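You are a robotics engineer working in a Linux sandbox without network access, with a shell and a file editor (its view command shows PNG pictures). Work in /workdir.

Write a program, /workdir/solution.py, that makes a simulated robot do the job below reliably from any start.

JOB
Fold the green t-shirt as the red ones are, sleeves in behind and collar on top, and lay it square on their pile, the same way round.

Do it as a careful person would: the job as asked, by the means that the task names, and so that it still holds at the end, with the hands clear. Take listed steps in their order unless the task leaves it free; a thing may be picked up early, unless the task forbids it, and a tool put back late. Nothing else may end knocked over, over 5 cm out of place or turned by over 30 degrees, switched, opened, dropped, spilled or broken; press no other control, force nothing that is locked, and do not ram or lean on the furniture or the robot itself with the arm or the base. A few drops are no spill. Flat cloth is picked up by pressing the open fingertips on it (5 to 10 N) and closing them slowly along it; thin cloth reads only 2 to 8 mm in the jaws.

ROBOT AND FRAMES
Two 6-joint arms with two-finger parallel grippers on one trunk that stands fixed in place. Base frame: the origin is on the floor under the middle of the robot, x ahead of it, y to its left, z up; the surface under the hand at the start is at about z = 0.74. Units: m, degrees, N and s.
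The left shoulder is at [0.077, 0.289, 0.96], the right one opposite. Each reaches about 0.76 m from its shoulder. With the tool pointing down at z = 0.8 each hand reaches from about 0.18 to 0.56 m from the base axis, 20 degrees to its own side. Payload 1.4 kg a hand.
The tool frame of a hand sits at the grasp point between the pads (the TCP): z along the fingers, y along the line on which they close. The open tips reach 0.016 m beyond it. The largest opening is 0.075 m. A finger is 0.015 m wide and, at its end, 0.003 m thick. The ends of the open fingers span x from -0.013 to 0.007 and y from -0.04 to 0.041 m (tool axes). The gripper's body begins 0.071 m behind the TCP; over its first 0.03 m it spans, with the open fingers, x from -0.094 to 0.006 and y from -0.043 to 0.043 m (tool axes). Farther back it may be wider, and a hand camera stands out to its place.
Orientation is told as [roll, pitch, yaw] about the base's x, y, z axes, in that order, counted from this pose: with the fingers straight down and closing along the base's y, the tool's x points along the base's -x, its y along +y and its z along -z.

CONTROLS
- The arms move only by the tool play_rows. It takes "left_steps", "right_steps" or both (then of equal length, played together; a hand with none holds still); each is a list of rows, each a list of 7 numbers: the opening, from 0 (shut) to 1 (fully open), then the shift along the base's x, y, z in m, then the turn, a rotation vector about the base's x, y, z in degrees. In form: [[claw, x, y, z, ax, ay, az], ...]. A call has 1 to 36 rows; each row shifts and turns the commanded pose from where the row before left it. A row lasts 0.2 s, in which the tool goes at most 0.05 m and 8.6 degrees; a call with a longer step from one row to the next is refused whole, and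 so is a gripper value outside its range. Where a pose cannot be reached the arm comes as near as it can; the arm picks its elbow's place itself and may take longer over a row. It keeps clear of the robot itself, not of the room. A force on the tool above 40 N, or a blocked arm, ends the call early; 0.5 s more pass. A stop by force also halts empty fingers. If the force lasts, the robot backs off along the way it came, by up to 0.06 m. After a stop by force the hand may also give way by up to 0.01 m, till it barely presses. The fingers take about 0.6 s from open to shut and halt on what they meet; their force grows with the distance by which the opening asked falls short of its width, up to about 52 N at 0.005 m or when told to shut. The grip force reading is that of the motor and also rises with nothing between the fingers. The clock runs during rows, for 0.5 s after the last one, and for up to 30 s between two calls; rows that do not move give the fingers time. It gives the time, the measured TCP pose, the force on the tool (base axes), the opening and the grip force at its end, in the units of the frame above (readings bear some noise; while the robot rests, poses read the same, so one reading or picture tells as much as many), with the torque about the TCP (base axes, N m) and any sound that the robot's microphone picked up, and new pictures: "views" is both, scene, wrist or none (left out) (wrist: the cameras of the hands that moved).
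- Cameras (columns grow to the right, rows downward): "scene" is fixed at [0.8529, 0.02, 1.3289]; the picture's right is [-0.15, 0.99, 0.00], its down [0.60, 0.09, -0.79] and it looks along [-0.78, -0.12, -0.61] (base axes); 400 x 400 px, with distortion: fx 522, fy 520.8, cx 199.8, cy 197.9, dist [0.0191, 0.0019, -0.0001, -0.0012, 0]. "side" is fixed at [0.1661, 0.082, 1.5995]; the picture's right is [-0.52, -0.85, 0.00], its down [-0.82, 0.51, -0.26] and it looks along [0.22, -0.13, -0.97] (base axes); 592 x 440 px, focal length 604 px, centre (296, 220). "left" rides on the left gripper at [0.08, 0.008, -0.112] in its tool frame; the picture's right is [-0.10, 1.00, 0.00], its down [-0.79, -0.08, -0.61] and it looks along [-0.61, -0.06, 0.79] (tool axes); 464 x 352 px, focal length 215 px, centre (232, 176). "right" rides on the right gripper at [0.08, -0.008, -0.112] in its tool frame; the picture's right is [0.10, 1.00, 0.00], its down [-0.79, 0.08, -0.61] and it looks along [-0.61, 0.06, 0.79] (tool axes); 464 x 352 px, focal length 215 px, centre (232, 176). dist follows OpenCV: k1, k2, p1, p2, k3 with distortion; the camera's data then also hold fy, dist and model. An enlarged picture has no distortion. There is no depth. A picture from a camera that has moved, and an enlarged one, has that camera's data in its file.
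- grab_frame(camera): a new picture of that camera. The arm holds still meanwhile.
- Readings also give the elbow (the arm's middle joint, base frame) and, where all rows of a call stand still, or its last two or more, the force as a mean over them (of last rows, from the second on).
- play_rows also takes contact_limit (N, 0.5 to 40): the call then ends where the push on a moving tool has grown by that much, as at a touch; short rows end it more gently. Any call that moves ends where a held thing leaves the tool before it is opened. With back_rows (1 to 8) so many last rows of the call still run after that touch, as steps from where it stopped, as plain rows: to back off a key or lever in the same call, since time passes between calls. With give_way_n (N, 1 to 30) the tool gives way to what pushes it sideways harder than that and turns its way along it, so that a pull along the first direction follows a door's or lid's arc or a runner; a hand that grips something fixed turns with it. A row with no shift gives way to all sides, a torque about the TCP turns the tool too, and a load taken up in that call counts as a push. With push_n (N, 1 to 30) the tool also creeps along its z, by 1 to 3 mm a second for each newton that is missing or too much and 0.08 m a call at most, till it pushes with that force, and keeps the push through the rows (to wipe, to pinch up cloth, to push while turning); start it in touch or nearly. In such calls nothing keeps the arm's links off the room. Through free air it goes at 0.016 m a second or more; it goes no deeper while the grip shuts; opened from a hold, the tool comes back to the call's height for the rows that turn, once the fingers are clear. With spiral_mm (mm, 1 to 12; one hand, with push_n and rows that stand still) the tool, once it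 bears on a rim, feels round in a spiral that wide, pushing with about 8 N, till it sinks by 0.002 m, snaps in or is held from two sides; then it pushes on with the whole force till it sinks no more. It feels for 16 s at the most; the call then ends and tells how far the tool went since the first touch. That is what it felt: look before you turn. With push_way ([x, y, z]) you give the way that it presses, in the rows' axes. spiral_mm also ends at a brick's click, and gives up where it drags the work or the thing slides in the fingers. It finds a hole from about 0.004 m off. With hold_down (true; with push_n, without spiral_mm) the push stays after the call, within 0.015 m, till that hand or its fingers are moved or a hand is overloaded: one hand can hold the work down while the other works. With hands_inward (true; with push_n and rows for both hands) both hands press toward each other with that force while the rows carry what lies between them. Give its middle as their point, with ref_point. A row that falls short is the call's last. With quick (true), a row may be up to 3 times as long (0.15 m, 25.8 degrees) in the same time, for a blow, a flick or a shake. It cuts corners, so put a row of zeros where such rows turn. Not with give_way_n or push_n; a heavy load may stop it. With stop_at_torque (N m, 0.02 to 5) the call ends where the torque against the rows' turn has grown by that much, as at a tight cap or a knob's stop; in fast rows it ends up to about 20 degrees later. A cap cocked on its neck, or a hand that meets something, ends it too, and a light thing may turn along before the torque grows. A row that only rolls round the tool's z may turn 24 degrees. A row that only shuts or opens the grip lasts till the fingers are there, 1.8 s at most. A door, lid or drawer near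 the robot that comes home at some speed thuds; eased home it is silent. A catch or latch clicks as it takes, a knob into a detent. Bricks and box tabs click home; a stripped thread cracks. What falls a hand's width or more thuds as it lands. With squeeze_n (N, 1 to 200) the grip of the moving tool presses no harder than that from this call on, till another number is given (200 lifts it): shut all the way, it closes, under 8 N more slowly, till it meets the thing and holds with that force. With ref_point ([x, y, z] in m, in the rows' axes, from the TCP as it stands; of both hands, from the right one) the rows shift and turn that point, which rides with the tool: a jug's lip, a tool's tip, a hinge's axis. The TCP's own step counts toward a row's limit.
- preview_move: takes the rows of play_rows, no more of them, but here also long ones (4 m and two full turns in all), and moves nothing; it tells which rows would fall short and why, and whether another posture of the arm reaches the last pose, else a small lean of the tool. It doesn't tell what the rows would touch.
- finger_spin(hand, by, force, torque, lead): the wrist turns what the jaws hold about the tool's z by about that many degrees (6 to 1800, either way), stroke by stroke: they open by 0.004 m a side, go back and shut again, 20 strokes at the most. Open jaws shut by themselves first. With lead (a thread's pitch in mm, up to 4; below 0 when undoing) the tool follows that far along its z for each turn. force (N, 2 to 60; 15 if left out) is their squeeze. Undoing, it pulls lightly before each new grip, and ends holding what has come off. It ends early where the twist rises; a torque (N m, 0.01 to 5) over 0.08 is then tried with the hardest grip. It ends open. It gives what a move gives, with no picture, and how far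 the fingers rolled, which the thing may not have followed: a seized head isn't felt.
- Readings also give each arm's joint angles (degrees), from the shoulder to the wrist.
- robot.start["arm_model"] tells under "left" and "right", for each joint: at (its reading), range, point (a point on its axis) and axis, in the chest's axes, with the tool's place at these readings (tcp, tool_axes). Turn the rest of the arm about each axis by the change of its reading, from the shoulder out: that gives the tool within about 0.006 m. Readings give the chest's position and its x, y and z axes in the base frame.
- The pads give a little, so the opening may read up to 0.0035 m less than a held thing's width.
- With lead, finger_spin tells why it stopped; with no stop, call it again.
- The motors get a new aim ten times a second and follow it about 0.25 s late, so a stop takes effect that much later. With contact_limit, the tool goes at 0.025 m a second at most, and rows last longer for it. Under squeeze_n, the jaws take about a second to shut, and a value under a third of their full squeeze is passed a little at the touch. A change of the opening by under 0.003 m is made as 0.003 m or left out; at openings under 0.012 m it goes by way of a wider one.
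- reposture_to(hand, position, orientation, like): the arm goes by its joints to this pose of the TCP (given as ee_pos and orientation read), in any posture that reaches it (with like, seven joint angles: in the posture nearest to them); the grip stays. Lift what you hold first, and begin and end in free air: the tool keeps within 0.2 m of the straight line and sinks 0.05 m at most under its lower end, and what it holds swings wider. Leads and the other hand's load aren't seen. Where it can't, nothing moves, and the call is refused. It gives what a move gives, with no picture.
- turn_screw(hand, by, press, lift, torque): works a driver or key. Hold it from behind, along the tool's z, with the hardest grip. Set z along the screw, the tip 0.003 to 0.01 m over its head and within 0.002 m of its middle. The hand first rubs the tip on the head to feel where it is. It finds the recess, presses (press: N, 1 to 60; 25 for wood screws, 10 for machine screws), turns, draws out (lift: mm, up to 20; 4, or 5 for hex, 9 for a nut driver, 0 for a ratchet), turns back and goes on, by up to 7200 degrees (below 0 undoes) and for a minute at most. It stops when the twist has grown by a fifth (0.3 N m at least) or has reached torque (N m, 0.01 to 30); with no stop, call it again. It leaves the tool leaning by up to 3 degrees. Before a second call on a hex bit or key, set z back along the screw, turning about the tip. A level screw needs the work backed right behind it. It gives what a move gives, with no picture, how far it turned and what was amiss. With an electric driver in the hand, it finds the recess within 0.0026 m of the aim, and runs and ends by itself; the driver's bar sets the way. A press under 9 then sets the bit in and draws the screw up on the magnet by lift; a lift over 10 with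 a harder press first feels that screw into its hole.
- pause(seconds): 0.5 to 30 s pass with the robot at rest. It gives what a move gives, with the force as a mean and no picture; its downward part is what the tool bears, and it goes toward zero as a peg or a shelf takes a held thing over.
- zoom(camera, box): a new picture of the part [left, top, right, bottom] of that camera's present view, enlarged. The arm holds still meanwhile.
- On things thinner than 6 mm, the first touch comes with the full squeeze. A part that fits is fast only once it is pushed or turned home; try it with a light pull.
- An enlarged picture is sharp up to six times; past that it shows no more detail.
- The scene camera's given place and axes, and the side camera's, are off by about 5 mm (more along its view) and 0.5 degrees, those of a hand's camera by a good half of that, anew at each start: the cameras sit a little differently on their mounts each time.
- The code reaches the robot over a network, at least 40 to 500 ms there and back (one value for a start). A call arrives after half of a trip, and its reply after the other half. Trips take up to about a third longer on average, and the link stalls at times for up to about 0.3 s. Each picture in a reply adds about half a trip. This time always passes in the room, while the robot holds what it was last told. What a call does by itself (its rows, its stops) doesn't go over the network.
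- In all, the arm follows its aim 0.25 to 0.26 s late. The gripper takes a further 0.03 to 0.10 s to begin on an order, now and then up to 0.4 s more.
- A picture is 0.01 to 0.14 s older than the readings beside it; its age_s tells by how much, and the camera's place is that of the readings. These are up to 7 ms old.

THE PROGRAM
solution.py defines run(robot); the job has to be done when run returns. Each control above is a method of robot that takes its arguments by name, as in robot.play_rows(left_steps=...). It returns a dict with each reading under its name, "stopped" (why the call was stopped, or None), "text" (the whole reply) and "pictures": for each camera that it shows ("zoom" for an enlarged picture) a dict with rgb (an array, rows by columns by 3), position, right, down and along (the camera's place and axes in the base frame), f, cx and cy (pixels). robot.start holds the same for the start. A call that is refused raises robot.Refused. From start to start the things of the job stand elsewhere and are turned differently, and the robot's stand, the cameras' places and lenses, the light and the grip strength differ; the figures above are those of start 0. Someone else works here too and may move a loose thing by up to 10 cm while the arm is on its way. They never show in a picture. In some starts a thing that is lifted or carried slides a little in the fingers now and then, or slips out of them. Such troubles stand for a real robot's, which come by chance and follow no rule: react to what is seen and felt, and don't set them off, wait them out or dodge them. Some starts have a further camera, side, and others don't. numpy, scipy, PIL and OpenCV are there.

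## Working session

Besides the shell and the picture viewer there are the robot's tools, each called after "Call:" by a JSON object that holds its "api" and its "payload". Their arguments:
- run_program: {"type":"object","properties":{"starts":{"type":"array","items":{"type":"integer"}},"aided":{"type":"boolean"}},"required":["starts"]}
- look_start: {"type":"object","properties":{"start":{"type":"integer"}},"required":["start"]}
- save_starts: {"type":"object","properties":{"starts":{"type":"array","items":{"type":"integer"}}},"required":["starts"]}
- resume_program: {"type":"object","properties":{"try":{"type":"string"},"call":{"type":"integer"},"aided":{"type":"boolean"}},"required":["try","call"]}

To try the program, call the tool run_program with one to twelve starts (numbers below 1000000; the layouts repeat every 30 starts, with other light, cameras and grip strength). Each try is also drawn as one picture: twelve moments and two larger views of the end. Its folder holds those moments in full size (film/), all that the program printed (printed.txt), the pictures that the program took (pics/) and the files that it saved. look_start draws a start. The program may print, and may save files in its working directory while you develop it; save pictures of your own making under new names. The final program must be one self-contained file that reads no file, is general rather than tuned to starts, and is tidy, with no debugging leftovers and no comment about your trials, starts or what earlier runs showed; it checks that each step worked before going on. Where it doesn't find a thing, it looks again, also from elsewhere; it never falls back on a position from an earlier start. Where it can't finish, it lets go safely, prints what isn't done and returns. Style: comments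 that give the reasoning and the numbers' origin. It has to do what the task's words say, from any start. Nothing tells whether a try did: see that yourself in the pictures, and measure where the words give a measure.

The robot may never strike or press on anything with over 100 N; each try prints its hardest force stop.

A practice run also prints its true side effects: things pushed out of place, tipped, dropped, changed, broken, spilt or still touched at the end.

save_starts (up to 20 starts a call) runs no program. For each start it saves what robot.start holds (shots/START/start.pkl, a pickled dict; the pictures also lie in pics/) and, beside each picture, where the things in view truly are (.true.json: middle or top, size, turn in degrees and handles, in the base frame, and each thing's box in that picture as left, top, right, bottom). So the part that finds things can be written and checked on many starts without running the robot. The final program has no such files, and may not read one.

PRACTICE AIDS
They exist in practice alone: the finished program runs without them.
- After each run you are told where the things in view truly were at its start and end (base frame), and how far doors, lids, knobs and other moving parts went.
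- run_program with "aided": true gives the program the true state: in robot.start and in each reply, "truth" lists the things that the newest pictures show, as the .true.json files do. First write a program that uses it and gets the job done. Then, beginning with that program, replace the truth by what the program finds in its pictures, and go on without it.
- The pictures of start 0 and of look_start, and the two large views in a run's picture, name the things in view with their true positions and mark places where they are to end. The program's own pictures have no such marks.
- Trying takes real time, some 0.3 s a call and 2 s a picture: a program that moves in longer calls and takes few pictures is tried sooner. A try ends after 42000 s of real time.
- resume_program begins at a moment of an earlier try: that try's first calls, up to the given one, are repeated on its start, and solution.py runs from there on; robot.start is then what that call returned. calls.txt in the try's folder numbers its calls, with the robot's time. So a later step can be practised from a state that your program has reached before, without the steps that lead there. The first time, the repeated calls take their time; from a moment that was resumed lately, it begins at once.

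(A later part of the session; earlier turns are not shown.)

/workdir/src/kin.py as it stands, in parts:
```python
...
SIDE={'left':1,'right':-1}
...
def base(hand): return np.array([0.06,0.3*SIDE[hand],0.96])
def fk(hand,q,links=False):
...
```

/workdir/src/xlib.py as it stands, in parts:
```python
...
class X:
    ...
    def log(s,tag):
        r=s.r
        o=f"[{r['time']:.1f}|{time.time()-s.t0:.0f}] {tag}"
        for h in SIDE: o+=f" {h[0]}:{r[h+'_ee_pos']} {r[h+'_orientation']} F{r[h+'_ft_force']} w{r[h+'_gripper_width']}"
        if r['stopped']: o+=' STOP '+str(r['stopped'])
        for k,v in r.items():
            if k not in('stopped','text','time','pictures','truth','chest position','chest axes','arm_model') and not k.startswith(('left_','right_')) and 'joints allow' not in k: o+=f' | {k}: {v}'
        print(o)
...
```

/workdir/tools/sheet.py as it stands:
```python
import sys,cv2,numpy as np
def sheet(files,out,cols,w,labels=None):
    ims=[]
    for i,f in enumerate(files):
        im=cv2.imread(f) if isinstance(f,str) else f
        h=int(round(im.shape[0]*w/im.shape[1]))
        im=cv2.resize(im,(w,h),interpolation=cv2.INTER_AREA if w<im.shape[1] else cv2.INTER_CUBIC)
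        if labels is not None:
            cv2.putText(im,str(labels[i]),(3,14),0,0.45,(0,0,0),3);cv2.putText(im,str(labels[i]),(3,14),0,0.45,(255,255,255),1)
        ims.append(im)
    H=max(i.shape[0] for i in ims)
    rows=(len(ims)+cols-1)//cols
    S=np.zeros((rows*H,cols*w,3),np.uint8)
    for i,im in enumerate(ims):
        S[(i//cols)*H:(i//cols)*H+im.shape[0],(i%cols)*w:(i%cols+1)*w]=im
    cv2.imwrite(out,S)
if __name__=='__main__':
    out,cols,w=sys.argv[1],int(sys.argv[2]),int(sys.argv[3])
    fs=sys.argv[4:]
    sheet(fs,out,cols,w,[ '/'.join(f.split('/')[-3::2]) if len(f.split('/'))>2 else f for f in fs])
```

View /workdir/v/a.jpg

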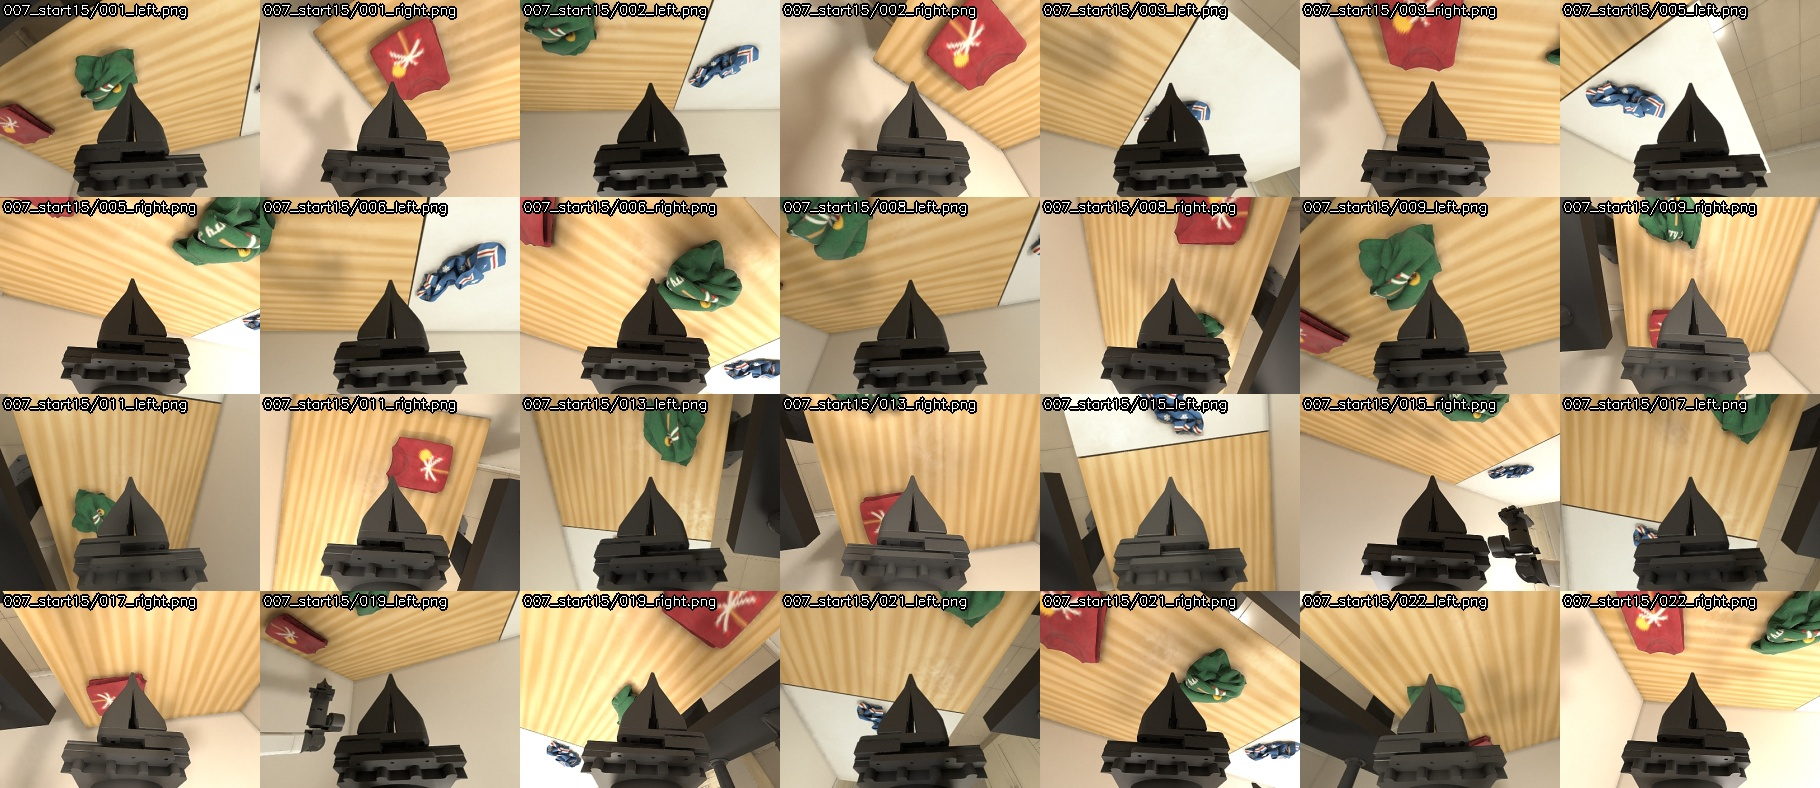

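```bash
cd /workdir
cat > tools/vis.py <<'E'
import sys;sys.path.insert(0,'/workdir/src');sys.path.insert(0,'/workdir/tools')
import pickle,cv2,numpy as np
from kin import *
from sheet import sheet
np.set_printoptions(precision=4,suppress=True,linewidth=170)
def camR(p): return np.array([p['right'],p['down'],p['along']]).T
def ortho(p,z=0.74,box=(0.0,1.0,-0.8,0.8),res=0.002,R=None,C=None):
    R=camR(p) if R is None else R;C=p['position'] if C is None else C
    xs=np.arange(box[1],box[0],-res);ys=np.arange(box[3],box[2],-res)
    X,Y=np.meshgrid(xs,ys,indexing='ij');P=(np.stack([X,Y,np.full_like(X,z)],-1)-C)@R
    d=np.maximum(P[...,2],1e-3);u=P[...,0]/d*p['f']+p['cx']-0.5;v=P[...,1]/d*p.get('fy',p['f'])+p['cy']-0.5
    return cv2.remap(p['rgb'],u.astype(np.float32),v.astype(np.float32),cv2.INTER_LINEAR)
E
cat > /tmp/a.py <<'E'
import sys;sys.path.insert(0,'/workdir/tools')
from vis import *
P=pickle.load(open('runs/007_start21/pics.pkl','rb'))
ims=[];lab=[]
for i,p in enumerate(P):
    if i in(1,2,3,4,5,8,13,14,17,18,19,20,21,22,23,24,25,28,29,33):
        o=ortho(p,res=0.004)[...,::-1].copy()
        for k in range(0,250,25): o[k,::3]=(255,0,0)
        for k in range(0,400,25): o[::3,k]=(255,0,0)
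        ims.append(o);lab.append(f"{i} {p['cam']} {p['tag']}")
sheet(ims,'v/a.jpg',4,400,lab)
E
python3 /tmp/a.py
```

```text
(no output)
```

View /workdir/v/a.jpg

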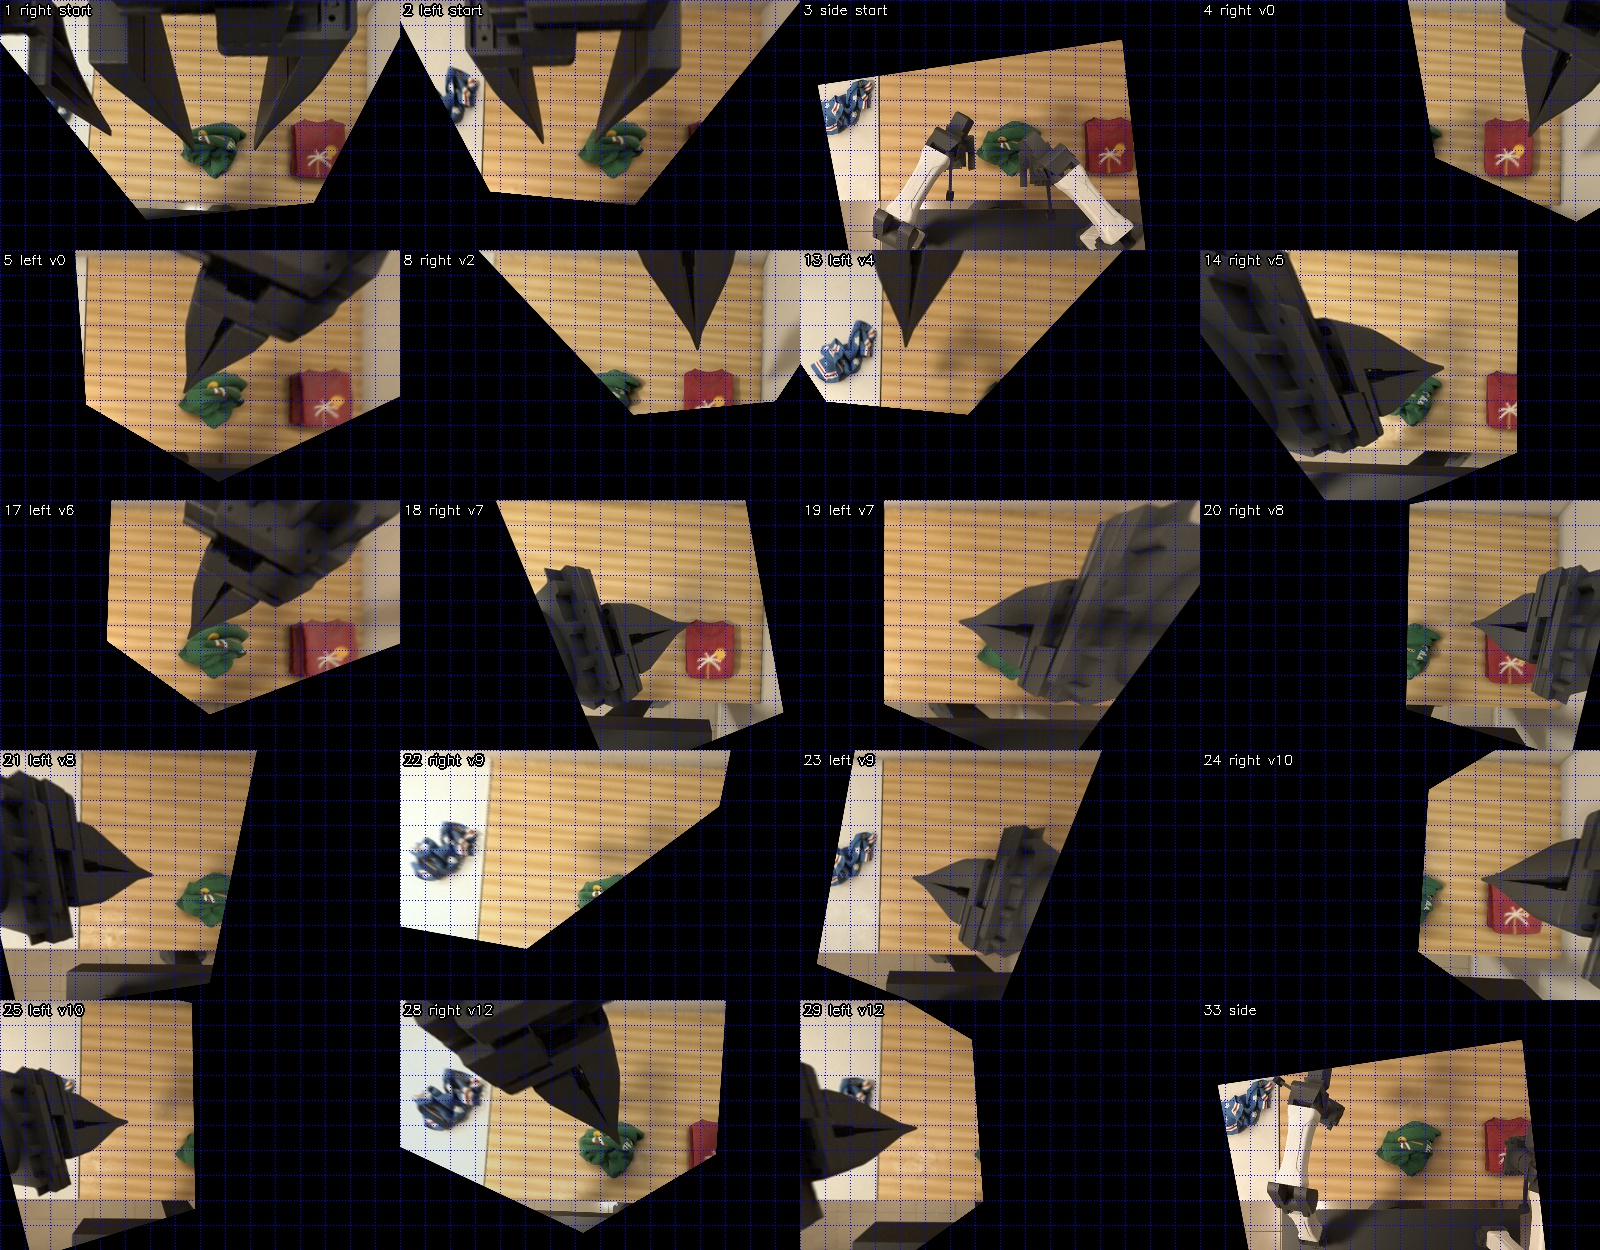

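```bash
cd /workdir; cat > tools/ba0.py <<'E'
import sys;sys.path.insert(0,'/workdir/tools')
from vis import *
from scipy.optimize import least_squares
import itertools,time
RES=0.002;BOX=(-0.1,1.0,-0.9,0.9)
def feats(p):
    im=p['rgb'];v=im.astype(float)
    ok=np.ones(im.shape[:2],np.uint8)
    if p['cam'] in SIDE:
        cv2.fillPoly(ok,[np.array([[232,132],[315,235],[375,262],[385,352],[80,352],[85,262],[150,235]])],0)
    o=ortho(p,box=BOX,res=RES);m=ortho(dict(p,rgb=ok*255),box=BOX,res=RES)>250
    xs=np.arange(BOX[1],BOX[0],-RES);ys=np.arange(BOX[3],BOX[2],-RES)
    X,Y=np.meshgrid(xs,ys,indexing='ij');C=p['position']
    m&=np.hypot(X-C[0],Y-C[1])<1.5*(C[2]-0.74)
    m=cv2.erode(m.astype(np.uint8),np.ones((15,15)))
    g=np.log(o.astype(np.float32)@np.float32([.3,.4,.3])+8)
    g=cv2.GaussianBlur(g,(0,0),1.0)
    return g,m,o
def rays(p,uv): 
    return np.c_[(uv[:,0]+.5-p['cx'])/p['f'],(uv[:,1]+.5-p['cy'])/p['f'],np.ones(len(uv))]
def toxy(rc): return np.c_[BOX[1]-rc[:,0]*RES,BOX[3]-rc[:,1]*RES,np.full(len(rc),0.74)]
def local(p,X):
    d=(X-p['position'])@camR(p);return d/np.linalg.norm(d,axis=1)[:,None]
if __name__=='__main__':
  for s in sys.argv[1:]:
    P=pickle.load(open(f'runs/007_start{s}/pics.pkl','rb'))
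    P=[p for p in P if p['tag']!='start']
    F=[]
    sift=cv2.SIFT_create(contrastThreshold=0.004,edgeThreshold=12)
    for p in P:
        g,m,o=feats(p)
        g8=np.clip((g-cv2.GaussianBlur(g,(0,0),25))*150+128,0,255).astype(np.uint8)
        k=sift.detect(g8,m);u={}
        for a in k: a.angle=0;u[(round(a.pt[0],1),round(a.pt[1],1))]=a
        k,d=sift.compute(g8,list(u.values()))
        F.append((toxy(np.array([a.pt[::-1] for a in k]).reshape(-1,2)),d))
    M=[]
    for i,j in itertools.combinations(range(len(P)),2):
        (A,da),(B,db)=F[i],F[j]
        if len(A)<5 or len(B)<5: continue
        D=np.sqrt(np.maximum((da**2).sum(1)[:,None]+(db**2).sum(1)-2*da@db.T,0))
        D[np.linalg.norm(A[:,None]-B,axis=2)>0.07]=600
        b=D.argmin(1);ds=np.partition(D,1,axis=1)
        ok=(ds[:,0]<0.75*ds[:,1])&(ds[:,0]<220)&(D.argmin(0)[b]==np.arange(len(A)))
        if ok.sum()>=6:
            la,lb=local(P[i],A[ok]),local(P[j],B[b[ok]])
            for a,c in zip(la,lb): M.append([i,j,*a,*c])
    M=np.array(M);print(s,len(M),np.bincount(M[:,:2].astype(int).ravel()))
    pickle.dump(([{k:v for k,v in p.items() if k!='rgb'} for p in P],M),open(f'/tmp/m{s}.pkl','wb'))
E
time python3 tools/ba0.py 21 15 9 0 2
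cat > tools/ba1.py <<'E'
import sys;sys.path.insert(0,'/workdir/tools')
from vis import *
from scipy.optimize import least_squares
def resid(Rs,Cs,M):
    i,j=M[:,0].astype(int),M[:,1].astype(int)
    a=np.einsum('nij,nj->ni',Rs[i],M[:,2:5]);b=np.einsum('nij,nj->ni',Rs[j],M[:,5:8])
    n=np.cross(a,b);w=Cs[j]-Cs[i];nn=(n*n).sum(1)+1e-9
    ta=(np.cross(w,b)*n).sum(1)/nn
    A=Cs[i]+a*((0.74-Cs[i,2])/a[:,2])[:,None];B=Cs[j]+b*((0.74-Cs[j,2])/b[:,2])[:,None]
    return (w*n).sum(1)/np.sqrt(nn),(Cs[i]+a*ta[:,None]),A-B
for s in sys.argv[1:]:
    P,M=pickle.load(open(f'/tmp/m{s}.pkl','rb'))
    R0=np.array([camR(p) for p in P]);C0=np.array([p['position'] for p in P]);n=len(P)
    fixed=np.array([p['cam'] not in SIDE for p in P])
    def un(x):
        x=x.reshape(n,6);return Rot.from_rotvec(x[:,:3]).as_matrix()@R0,C0+x[:,3:]
    sig=np.where(fixed[:,None],[.009]*3+[.005]*3,[.04]*3+[.008]*3).ravel()
    def f(x,plane,sc):
        e,X,d=resid(*un(x),M)
        r=np.r_[e[~plane],d[plane,:2].ravel()]/sc
        return np.r_[np.sign(r)*np.sqrt(np.log1p(r*r))*sc/0.0015,x/sig]
    x=np.zeros(6*n);plane=np.zeros(len(M),bool)
    for it,sc in enumerate((0.005,0.002,0.0015,0.0015)):
        x=least_squares(f,x,args=(plane,sc),max_nfev=12).x
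        e,X,d=resid(*un(x),M)
        plane=(np.abs(X[:,2]-0.74)<(0.012 if it<2 else 0.006))&(np.abs(e)<0.003)
    print(s,'med',np.median(np.abs(e)),'plane',plane.sum(),'hist z',np.histogram(X[np.abs(e)<.002,2],np.arange(0.72,0.82,0.005))[0])
    cnt=np.bincount(M[np.abs(e)<.002,:2].astype(int).ravel(),minlength=n)
    x=x.reshape(n,6)
    for c in('left','right','side','scene'):
      for k,p in enumerate(P):
        if p['cam']==c and cnt[k]>25:
            Rt=fk(c,p['q'][c])[1] if c in SIDE else np.eye(3)
            print(c,cnt[k],p['q'].get(c,np.zeros(1)).round(),'rot(tool)',np.degrees(Rt.T@x[k,:3]).round(1),'pos',(x[k,3:]*1000).round())
E
time python3 tools/ba1.py 21
```

```text
21 886 [ 74  48  70 113  54   0  10  60  48 114  69   6 108  36  99  17  64  57   0  95  78  33  58  18  55  38 138  24   0 188]
15 916 [102  80 105 118  95   0  23  55  72 115  75   0  55  67  89  41  52  58  22  39  47  36  28   0 119  27 171   6   0 135]
9 1013 [ 57  83  65 144  20  37   0  58  50 106  54  64  56  39  86 150  38 174   0 149  25 136  12  59  86  85  47  39   0 107]
0 814 [ 98  65  80 133  69   0  37  38  27  79  38  42  38  60  92  41  29  81   6  43  35  61  35  24  47  25 152  14  13 126]
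2 1533 [136 141  38  54 150  63  69   0  26  33 217 116 190  50 167 169 192 103  66  89 119 115  73  84 153  74 207  25  11 136]
21 med 0.000842367279424696 plane 42 hist z [ 1  3  5 14 19 26 24 24 27 20 12 35 59 96 68 21 23 25 21]
left 34 [31. 10. 89. 79. 90.  6.] rot(tool) [ 1.6  0.3 -3.4] pos [-2. -2. -0.]
left 97 [  0. -11.  91.  80.  90.   0.] rot(tool) [ 1.  -1.6  0.2] pos [0. 4. 1.]
left 57 [-54.  17.  80.  80.  90.   6.] rot(tool) [2.6 0.2 1.2] pos [ 6. -2.  1.]
left 100 [-15.  23.  76.  72.  88. -15.] rot(tool) [ 1.5 -1.2  0.4] pos [-3. -3. 13.]
left 31 [31. 27. 81. 70. 90.  1.] rot(tool) [ 2.6  0.8 -1.7] pos [2. 5. 2.]
left 27 [ 10.  10.  70.  85.  70. 100.] rot(tool) [-0.2  0.3 -0.4] pos [ 3. -2. -2.]
left 54 [ 10.  20.  65.  85. 120. -90.] rot(tool) [-1.   0.3 -0.8] pos [  0. -11.  -3.]
right 60 [-30.  14.  83.  80.  90.   0.] rot(tool) [-0.2 -2.  -1.7] pos [-7.  3. -3.]
right 58 [-48.  16.  80.  82.  90.   6.] rot(tool) [-1.3 -0.7 -2.8] pos [-5. -0. -2.]
right 39 [-15.  23.  76.  72.  88. -14.] rot(tool) [ 0.4 -0.4 -2.2] pos [-2.  2.  3.]
right 39 [31. 27. 81. 71. 90.  1.] rot(tool) [ 1.   0.6 -1.8] pos [4. 3. 2.]
right 35 [ 20.  10.  70.  84. 110. -70.] rot(tool) [ 1.4 -1.5 -0.3] pos [-12.  -6.  -4.]
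right 68 [ 10.  10.  70.  85.  70. 100.] rot(tool) [-1.6 -0.6 -2.2] pos [-9.  2. -6.]
right 69 [ 10.  20.  65.  85. 120. -90.] rot(tool) [-2.5 -1.  -1.8] pos [19.  2. -0.]
right 40 [-10.  25.  70.  80.  65.  90.] rot(tool) [-1.4 -0.8 -1.6] pos [-9.  3.  3.]
right 49 [ 10.  30.  60.  86.  90. 110.] rot(tool) [ 0.8 -0.2 -0.8] pos [ 5. -1. -1.]
right 30 [  10.   30.   60.   86.   90. -110.] rot(tool) [ 0.2  0.4 -1.2] pos [-5.  7.  3.]
right 35 [31. 10. 88. 80. 90.  6.] rot(tool) [-0.5 -1.1 -2.1] pos [ 6. -5. -8.]
right 107 [  0. -11.  91.  80.  90.   0.] rot(tool) [-0. -1. -2.] pos [ 2. -1.  1.]
side 113 [0.] rot(tool) [-0.2  0.3 -1. ] pos [ 3. -1. -8.]
real	0m52.589s
user	1m5.467s
sys	0m5.551s

real	0m4.253s
user	0m7.804s
sys	0m0.108s
```

```bash
cd /workdir; cat > tools/ba2.py <<'E'
import sys;sys.path.insert(0,'/workdir/tools')
from vis import *
from scipy.optimize import least_squares
exec(open('tools/ba1.py').read().split('for s in')[0])
for s in sys.argv[1:]:
  P,M=pickle.load(open(f'/tmp/m{s}.pkl','rb'))
  R0=np.array([camR(p) for p in P]);C0=np.array([p['position'] for p in P]);n=len(P)
  prev={};
  for p in P:
    if p['cam'] in SIDE:
        q=p['q'][p['cam']];p['dir']=np.sign(np.round((q-prev.get(p['cam'],q))/3));prev[p['cam']]=q
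  for model in('none','rot','joint','joint+dir','joint+grav'):
    sg=np.zeros(46)
    sg[:12]=0 if model in('none','rot') else 2.0
    sg[12:18]=0 if model=='none' else (3 if model=='rot' else 0.35)
    sg[18:24]=0.5;sg[24:30]=0.005
    sg[30:36]=1.0 if model=='joint+dir' else 0
    sg[36:42]=2.0 if model=='joint+grav' else 0
    act=sg>0
    def un(y):
        x=np.zeros(46);x[act]=y*sg[act];Rs=R0.copy();Cs=C0.copy()
        for k,p in enumerate(P):
            c=p['cam']
            if c in SIDE:
                a=int(c=='right');q=p['q'][c];t,R,L=fk(c,q,True)
                base_=base(c);rr=lambda v:np.hypot(*(v-base_)[:2])
                com=t-R@[0.044,0,0.09]
                gt=np.array([0,(rr(com)+0.5*rr(L[1]))/0.5,(rr(com)-rr(L[1]))/0.3,(rr(com)-rr(L[2]))/0.15,np.cos(np.radians(q[4])),0])
                t2,R2=fk(c,q+x[6*a:6*a+6]+p['dir']*x[30:36]+gt*x[36:42])
                D=R2@Rot.from_rotvec(x[12+3*a:15+3*a],degrees=True).as_matrix()@R.T
                Rs[k]=D@R0[k];Cs[k]=t2+(D if model=='rot' else R2@R.T)@(C0[k]-t)
            else:
                a=int(c=='side');Rs[k]=Rot.from_rotvec(x[18+3*a:21+3*a],degrees=True).as_matrix()@R0[k];Cs[k]=C0[k]+x[24+3*a:27+3*a]
        return Rs,Cs,x
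    def f(y,sc):
        e,X,d=resid(*un(y)[:2],M);r=e/sc
        return np.r_[np.sign(r)*np.sqrt(np.log1p(r*r))*sc/0.0015,y]
    y=np.zeros(act.sum())
    for sc in(0.006,0.002,0.0015): y=least_squares(f,y,args=(sc,),max_nfev=10).x
    e,X,d=resid(*un(y)[:2],M);x=un(y)[2]
    print(s,model,'med %.2f'%(1000*np.median(np.abs(e))),x[:6].round(1),x[6:12].round(1),x[12:18].round(1),(x[30:36]+x[36:42]).round(1))
E
time python3 tools/ba2.py 21 15 9 0 2
```

```text
21 none med 5.11 [0. 0. 0. 0. 0. 0.] [0. 0. 0. 0. 0. 0.] [0. 0. 0. 0. 0. 0.] [0. 0. 0. 0. 0. 0.]
21 rot med 2.22 [0. 0. 0. 0. 0. 0.] [0. 0. 0. 0. 0. 0.] [-0.2  0.2 -1.4 -0.2 -1.1 -2.2] [0. 0. 0. 0. 0. 0.]
21 joint med 1.45 [-0.5  0.7 -1.1  0.8 -0.2  0.8] [ 0.4  0.5 -0.  -1.2 -0.4 -2.9] [-0.3  0.2 -0.4 -0.3 -0.2  0.5] [0. 0. 0. 0. 0. 0.]
21 joint+dir med 1.30 [-0.4  1.3 -1.5  1.   0.   1.5] [ 0.4  0.7 -0.2 -0.9 -0.4 -2.7] [-0.3  0.2 -0.2 -0.3 -0.1  0.4] [-0.   0.1  0.   0.1 -0.1 -0.2]
21 joint+grav med 1.31 [-0.5 -0.9  0.   0.4 -0.   1. ] [ 0.4 -0.5 -0.2 -0.8 -0.4 -2.6] [-0.3  0.5 -0.4 -0.2  0.1  0.2] [ 0.   0.8 -0.1  0.1  0.8  0. ]
15 none med 9.83 [0. 0. 0. 0. 0. 0.] [0. 0. 0. 0. 0. 0.] [0. 0. 0. 0. 0. 0.] [0. 0. 0. 0. 0. 0.]
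15 rot med 3.38 [0. 0. 0. 0. 0. 0.] [0. 0. 0. 0. 0. 0.] [ 0.2  0.8 -5.1  2.   2.2  2.5] [0. 0. 0. 0. 0. 0.]
15 joint med 1.28 [0.5 0.5 0.6 0.5 0.2 5.2] [-0.6  1.1 -1.   3.3  1.6  1.7] [-0.  -0.2 -0.1  0.6 -0.5  0.8] [0. 0. 0. 0. 0. 0.]
15 joint+dir med 1.19 [ 1.   1.2 -1.6  2.2  0.7  6.3] [-0.1 -0.4 -0.5  3.2  1.9  2.4] [ 0.1 -0.1  0.3  0.6 -0.4  0.7] [-0.2  0.  -0.   0.1 -0.  -0.4]
15 joint+grav med 1.19 [ 0.7 -1.2  0.6  0.8  0.4  5.4] [-0.5 -1.  -0.3  3.1  1.8  1.9] [-0.   0.1 -0.   0.6 -0.2  0.7] [0.  0.8 0.3 0.  0.7 0. ]
9 none med 9.74 [0. 0. 0. 0. 0. 0.] [0. 0. 0. 0. 0. 0.] [0. 0. 0. 0. 0. 0.] [0. 0. 0. 0. 0. 0.]
9 rot med 5.52 [0. 0. 0. 0. 0. 0.] [0. 0. 0. 0. 0. 0.] [ 0.4  1.8  0.4 -1.1  1.9  3.7] [0. 0. 0. 0. 0. 0.]
9 joint med 2.27 [-0.9  1.   2.6  1.1 -0.7 -0.8] [ 0.   1.   0.2  2.4 -1.6  1.1] [ 0.1 -0.2  0.4  0.  -0.2  0.6] [0. 0. 0. 0. 0. 0.]
9 joint+dir med 1.96 [-0.4  1.7  0.6  2.5 -0.5 -0.4] [ 0.1  1.3  0.3  2.1 -1.4  1.6] [ 0.1 -0.3  0.5 -0.  -0.3  0.3] [-0.2 -0.   0.  -0.   0.1 -0. ]
9 joint+grav med 2.12 [-0.7 -1.1  1.8  1.  -0.7 -0.8] [-0.1 -0.7  0.6  1.3 -1.5  1.2] [-0.   0.1  0.5  0.1 -0.1  0.5] [0.  0.6 1.4 1.1 0.3 0. ]
0 none med 9.71 [0. 0. 0. 0. 0. 0.] [0. 0. 0. 0. 0. 0.] [0. 0. 0. 0. 0. 0.] [0. 0. 0. 0. 0. 0.]
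0 rot med 2.66 [0. 0. 0. 0. 0. 0.] [0. 0. 0. 0. 0. 0.] [-1.1  3.4  1.5 -1.1  0.3  4.8] [0. 0. 0. 0. 0. 0.]
0 joint med 1.12 [-0.6  1.1 -0.4  3.3  2.2 -0. ] [ 0.3  0.6  1.2 -0.6 -1.1  3.9] [ 0.2  0.2 -0.1  0.  -0.1  0. ] [0. 0. 0. 0. 0. 0.]
0 joint+dir med 1.02 [-0.3  0.7 -0.6  3.6  2.3  0.2] [ 0.4  0.6  0.9 -0.4 -0.9  4.3] [ 0.2  0.2 -0.   0.  -0.2 -0.2] [-0.1 -0.  -0.  -0.1  0.  -0.1]
0 joint+grav med 1.09 [-0.4  1.1 -1.6  3.6  2.2 -0. ] [ 0.2 -0.   0.6 -0.2 -1.2  3.9] [ 0.1  0.2 -0.1  0.1 -0.2 -0. ] [ 0.  -0.   0.8 -0.1  0.   0. ]
2 none med 10.29 [0. 0. 0. 0. 0. 0.] [0. 0. 0. 0. 0. 0.] [0. 0. 0. 0. 0. 0.] [0. 0. 0. 0. 0. 0.]
2 rot med 4.97 [0. 0. 0. 0. 0. 0.] [0. 0. 0. 0. 0. 0.] [-0.5 -4.1  0.3  0.2 -2.6  0.9] [0. 0. 0. 0. 0. 0.]
2 joint med 1.97 [ 0.8  1.7 -0.7 -4.   0.2 -0.6] [-0.7  0.6  2.  -4.4 -0.5  0.1] [ 0.3 -0.4 -0.2  0.2 -0.5  0.9] [0. 0. 0. 0. 0. 0.]
2 joint+dir med 1.76 [ 1.   1.7 -0.7 -4.3  0.3 -0.2] [-0.7  0.5  1.8 -4.4 -0.4  0.3] [ 0.3 -0.2 -0.   0.2 -0.4  0.8] [-0.1 -0.1 -0.  -0.  -0.  -0. ]
2 joint+grav med 1.82 [ 0.8  0.2 -0.7 -4.1  0.  -0.7] [-0.7 -0.7  1.4 -4.1 -0.5  0.1] [ 0.2 -0.2 -0.3  0.2 -0.4  0.9] [ 0.   0.3  0.8 -0.   0.4  0. ]
real	1m12.897s
user	2m10.620s
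sys	0m0.172s
```

```bash
cd /workdir; cat > tools/tcal2.py <<'E'
import sys,pickle,time,os,warnings
warnings.simplefilter('ignore')
os.environ['OPENBLAS_NUM_THREADS']='1'
src=open('tools/tcal.py').read().split('for s in map')[0];exec(src)
class C2(Calibration):
    def __init__(s,mode):
        s.mode=mode;b=Calibration.SIGMA.copy()
        ex=np.zeros(6)
        if mode=='base': ex[:]=0.015
        if mode=='tool': b[9:12]=b[21:24]=0.012
        if mode=='wide': b[[1,2,13,14]]=3
        s.SIGMA=np.r_[b,ex];s.x=np.zeros(48)
    def offset(s,hand,q):
        a=12*(hand=='right');return s.x[a:a+6]+(s.SAG+s.x[36:42])*lever(hand,q)
    def place(s,v):
        Calibration.place(s,v)
        if v.q is not None:
            v.C=v.C+s.x[42+3*(v.name=='right'):45+3*(v.name=='right')]
            if s.mode=='tcp':
                o=s.offset(v.name,v.q);o2=o.copy();a=12*(v.name=='right');o2[3:]-=s.x[a+3:a+6]
                v.C=v.C+fk(v.name,v.q+o2)[0]-fk(v.name,v.q+o)[0]
        return v
    def pose_jacobian(s,v):
        x0=s.x.copy();s.place(v);R,C=v.R,v.C;J=np.zeros((6,len(x0)))
        own=range(24+6*(v.name=='side'),30+6*(v.name=='side')) if v.q is None else [*range(12*(v.name=='right'),12+12*(v.name=='right')),37,38,39,40,*range(42+3*(v.name=='right'),45+3*(v.name=='right'))]
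        for k in own:
            s.x=x0.copy();s.x[k]+=s.SIGMA[k]*0.01;s.place(v);D=v.R@R.T
            J[:,k]=np.r_[D[2,1]-D[1,2],D[0,2]-D[2,0],D[1,0]-D[0,1],2*(v.C-C)]*50
        s.x=x0;s.place(v);return J
for s in map(int,sys.argv[1:]):
    P=pickle.load(open(f'runs/007_start{s}/pics.pkl','rb'))
    views=[View(p['cam'],p,p['q'].get(p['cam'])) for p in P if p['tag']!='start']
    for mode in('tcp','base','tool','wide'):
        c=C2(mode);e=c.fit(views,3);S=sun(views,PILE[s])
        print(s,mode,'med %.2f'%(1000*np.median(np.abs(e))),'sun',len(S),S.mean(0).round(),S.std(0).round(),c.x[:6].round(1),c.x[12:18].round(1),(np.r_[c.x[9:12],c.x[21:24]] if mode=='tool' else c.x[42:]).round(3)*1000)
E
(python3 tools/tcal2.py 0 15 21  > /tmp/o1 2>&1 &  python3 tools/tcal2.py 9 27 10 > /tmp/o2 2>&1; wait); cat /tmp/o1 /tmp/o2
```

```text
0 tcp med 1.43 sun 5 [-23. -29.] [2. 1.] [-0.2 -1.8  2.7  2.   2.6  0.4] [ 0.4 -1.7  1.5 -0.1 -1.3  3.9] [0. 0. 0. 0. 0. 0.]
0 base med 1.14 sun 5 [-22. -33.] [2. 1.] [ 0.4 -0.6 -0.4  3.6  2.3  0.3] [-0.  -0.5 -0.4  0.7 -1.1  4. ] [ 7. -1. -6. -2. -3. -2.]
0 tool med 1.10 sun 5 [-20. -27.] [2. 1.] [-0.3 -0.4  0.   3.2  2.2  0.2] [ 0.6 -1.   0.5  0.4 -1.1  3.9] [ 3. -1. -2. -2.  0.  6.]
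0 wide med 1.14 sun 5 [-20. -27.] [2. 1.] [-0.4 -0.4  0.1  3.1  2.3  0.3] [ 0.6 -0.9  0.7  0.2 -1.1  4. ] [0. 0. 0. 0. 0. 0.]
15 tcp med 1.63 sun 2 [-30. -37.] [2. 1.] [ 0.6 -1.7  1.7  0.1  0.4  5.8] [ 0.  -1.7  2.3  1.2  2.5  3.2] [0. 0. 0. 0. 0. 0.]
15 base med 1.43 sun 4 [-24. -40.] [1. 3.] [ 0.4  0.1 -0.9  1.   0.4  5.7] [ 0.7  0.1 -1.1  2.6  2.2  3.1] [-4.  8.  2.  2.  0. -1.]
15 tool med 1.44 sun 4 [-28. -42.] [1. 2.] [ 0.7 -0.8  0.2  0.8  0.4  5.6] [ 0.2 -0.3 -0.4  2.3  2.1  3.2] [-1. -1.  0. -1. -2. -2.]
15 wide med 1.45 sun 4 [-28. -42.] [1. 2.] [ 0.7 -0.9  0.2  0.8  0.4  5.7] [ 0.2 -0.3 -0.5  2.4  2.1  3.1] [0. 0. 0. 0. 0. 0.]
21 tcp med 1.33 sun 3 [-17. -37.] [2. 2.] [-0.3 -1.6  0.7 -0.4  0.1  1.2] [ 0.5 -0.9 -0.3 -0.9 -0.4 -2.4] [0. 0. 0. 0. 0. 0.]
21 base med 1.27 sun 3 [-22. -38.] [2. 3.] [-0.1 -1.3 -0.7  0.4  0.1  1.1] [ 0.2 -1.1 -0.3 -1.1 -0.4 -2.3] [-4.  2. -0. -7.  1.  3.]
21 tool med 1.30 sun 3 [-16. -36.] [2. 2.] [-0.4 -1.5 -0.   0.3  0.1  1.2] [ 0.5 -1.3  0.1 -1.  -0.4 -2.2] [ 5.  2. -4.  0. -1. -1.]
21 wide med 1.30 sun 3 [-16. -36.] [2. 2.] [-0.4 -2.   0.2  0.3  0.1  1.1] [ 0.5 -1.8  0.4 -1.1 -0.4 -2.3] [0. 0. 0. 0. 0. 0.]
9 tcp med 1.95 sun 3 [-36. -32.] [2. 0.] [-0.3 -2.9  4.5  0.8 -0.7 -1.1] [-0.4 -2.8  4.2  0.3 -1.8  1.5] [0. 0. 0. 0. 0. 0.]
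9 base med 1.78 sun 5 [-26. -37.] [2. 1.] [-0.1 -0.9 -0.7  3.6 -0.5 -0.9] [-0.3 -1.3  0.3  2.3 -1.5  1.6] [ 7. -1. -3.  7. -6. -3.]
9 tool med 1.76 sun 5 [-35. -31.] [2. 1.] [-0.1 -1.5  0.1  3.3 -0.5 -1. ] [-0.3 -1.9  1.3  1.9 -1.5  1.6] [ 3. -0.  4. -2. -1.  3.]
9 wide med 1.76 sun 4 [-35. -31.] [2. 1.] [-0.2 -1.9  1.2  2.7 -0.5 -0.9] [-0.4 -2.3  2.3  1.3 -1.5  1.5] [0. 0. 0. 0. 0. 0.]
27 tcp med 2.06 sun 0 [nan nan] [nan nan] [ 0.8 -2.6  2.5  0.  -1.7  2.2] [-0.6 -2.9  4.8  3.1  1.2  0.7] [0. 0. 0. 0. 0. 0.]
27 base med 2.08 sun 1 [-32. -30.] [0. 0.] [ 0.2 -0.3 -0.8  1.4 -1.4  2.4] [ 0.2 -0.5  0.2  4.9  1.1  0.6] [ 4. -1.  4. 17.  4. -5.]
27 tool med 2.05 sun 0 [nan nan] [nan nan] [ 1.3 -0.8 -0.   1.4 -1.4  2.2] [-0.7 -0.1  0.6  4.6  1.1  0.6] [ 9. -0. -2. -1. -1.  0.]
27 wide med 2.04 sun 0 [nan nan] [nan nan] [ 1.3 -1.5  0.7  1.1 -1.4  2.3] [-0.7 -0.5  1.1  4.4  1.   0.6] [0. 0. 0. 0. 0. 0.]
10 tcp med 2.24 sun 2 [-21. -41.] [1. 1.] [-0.1 -0.1 -1.4 -2.2 -2.8 -2.3] [-0.5 -0.8 -0.   0.2 -0.1  0.5] [0. 0. 0. 0. 0. 0.]
10 base med 2.08 sun 3 [-29. -43.] [0. 1.] [ 0.  -0.2 -0.8 -2.7 -2.3 -1.8] [-0.6 -0.6 -0.   0.  -0.1  0.5] [-13.   8.   1.  -6.   5.   3.]
10 tool med 2.11 sun 2 [-23. -42.] [1. 1.] [ 0.5 -1.  -0.1 -2.6 -2.2 -1.8] [-0.9 -1.4  0.4  0.1 -0.1  0.5] [ 4.  0.  0. -3.  0.  5.]
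10 wide med 2.10 sun 2 [-24. -41.] [1. 1.] [ 0.5 -1.4  0.6 -3.  -2.2 -1.8] [-0.9 -1.6  0.9 -0.2 -0.1  0.5] [0. 0. 0. 0. 0. 0.]
```

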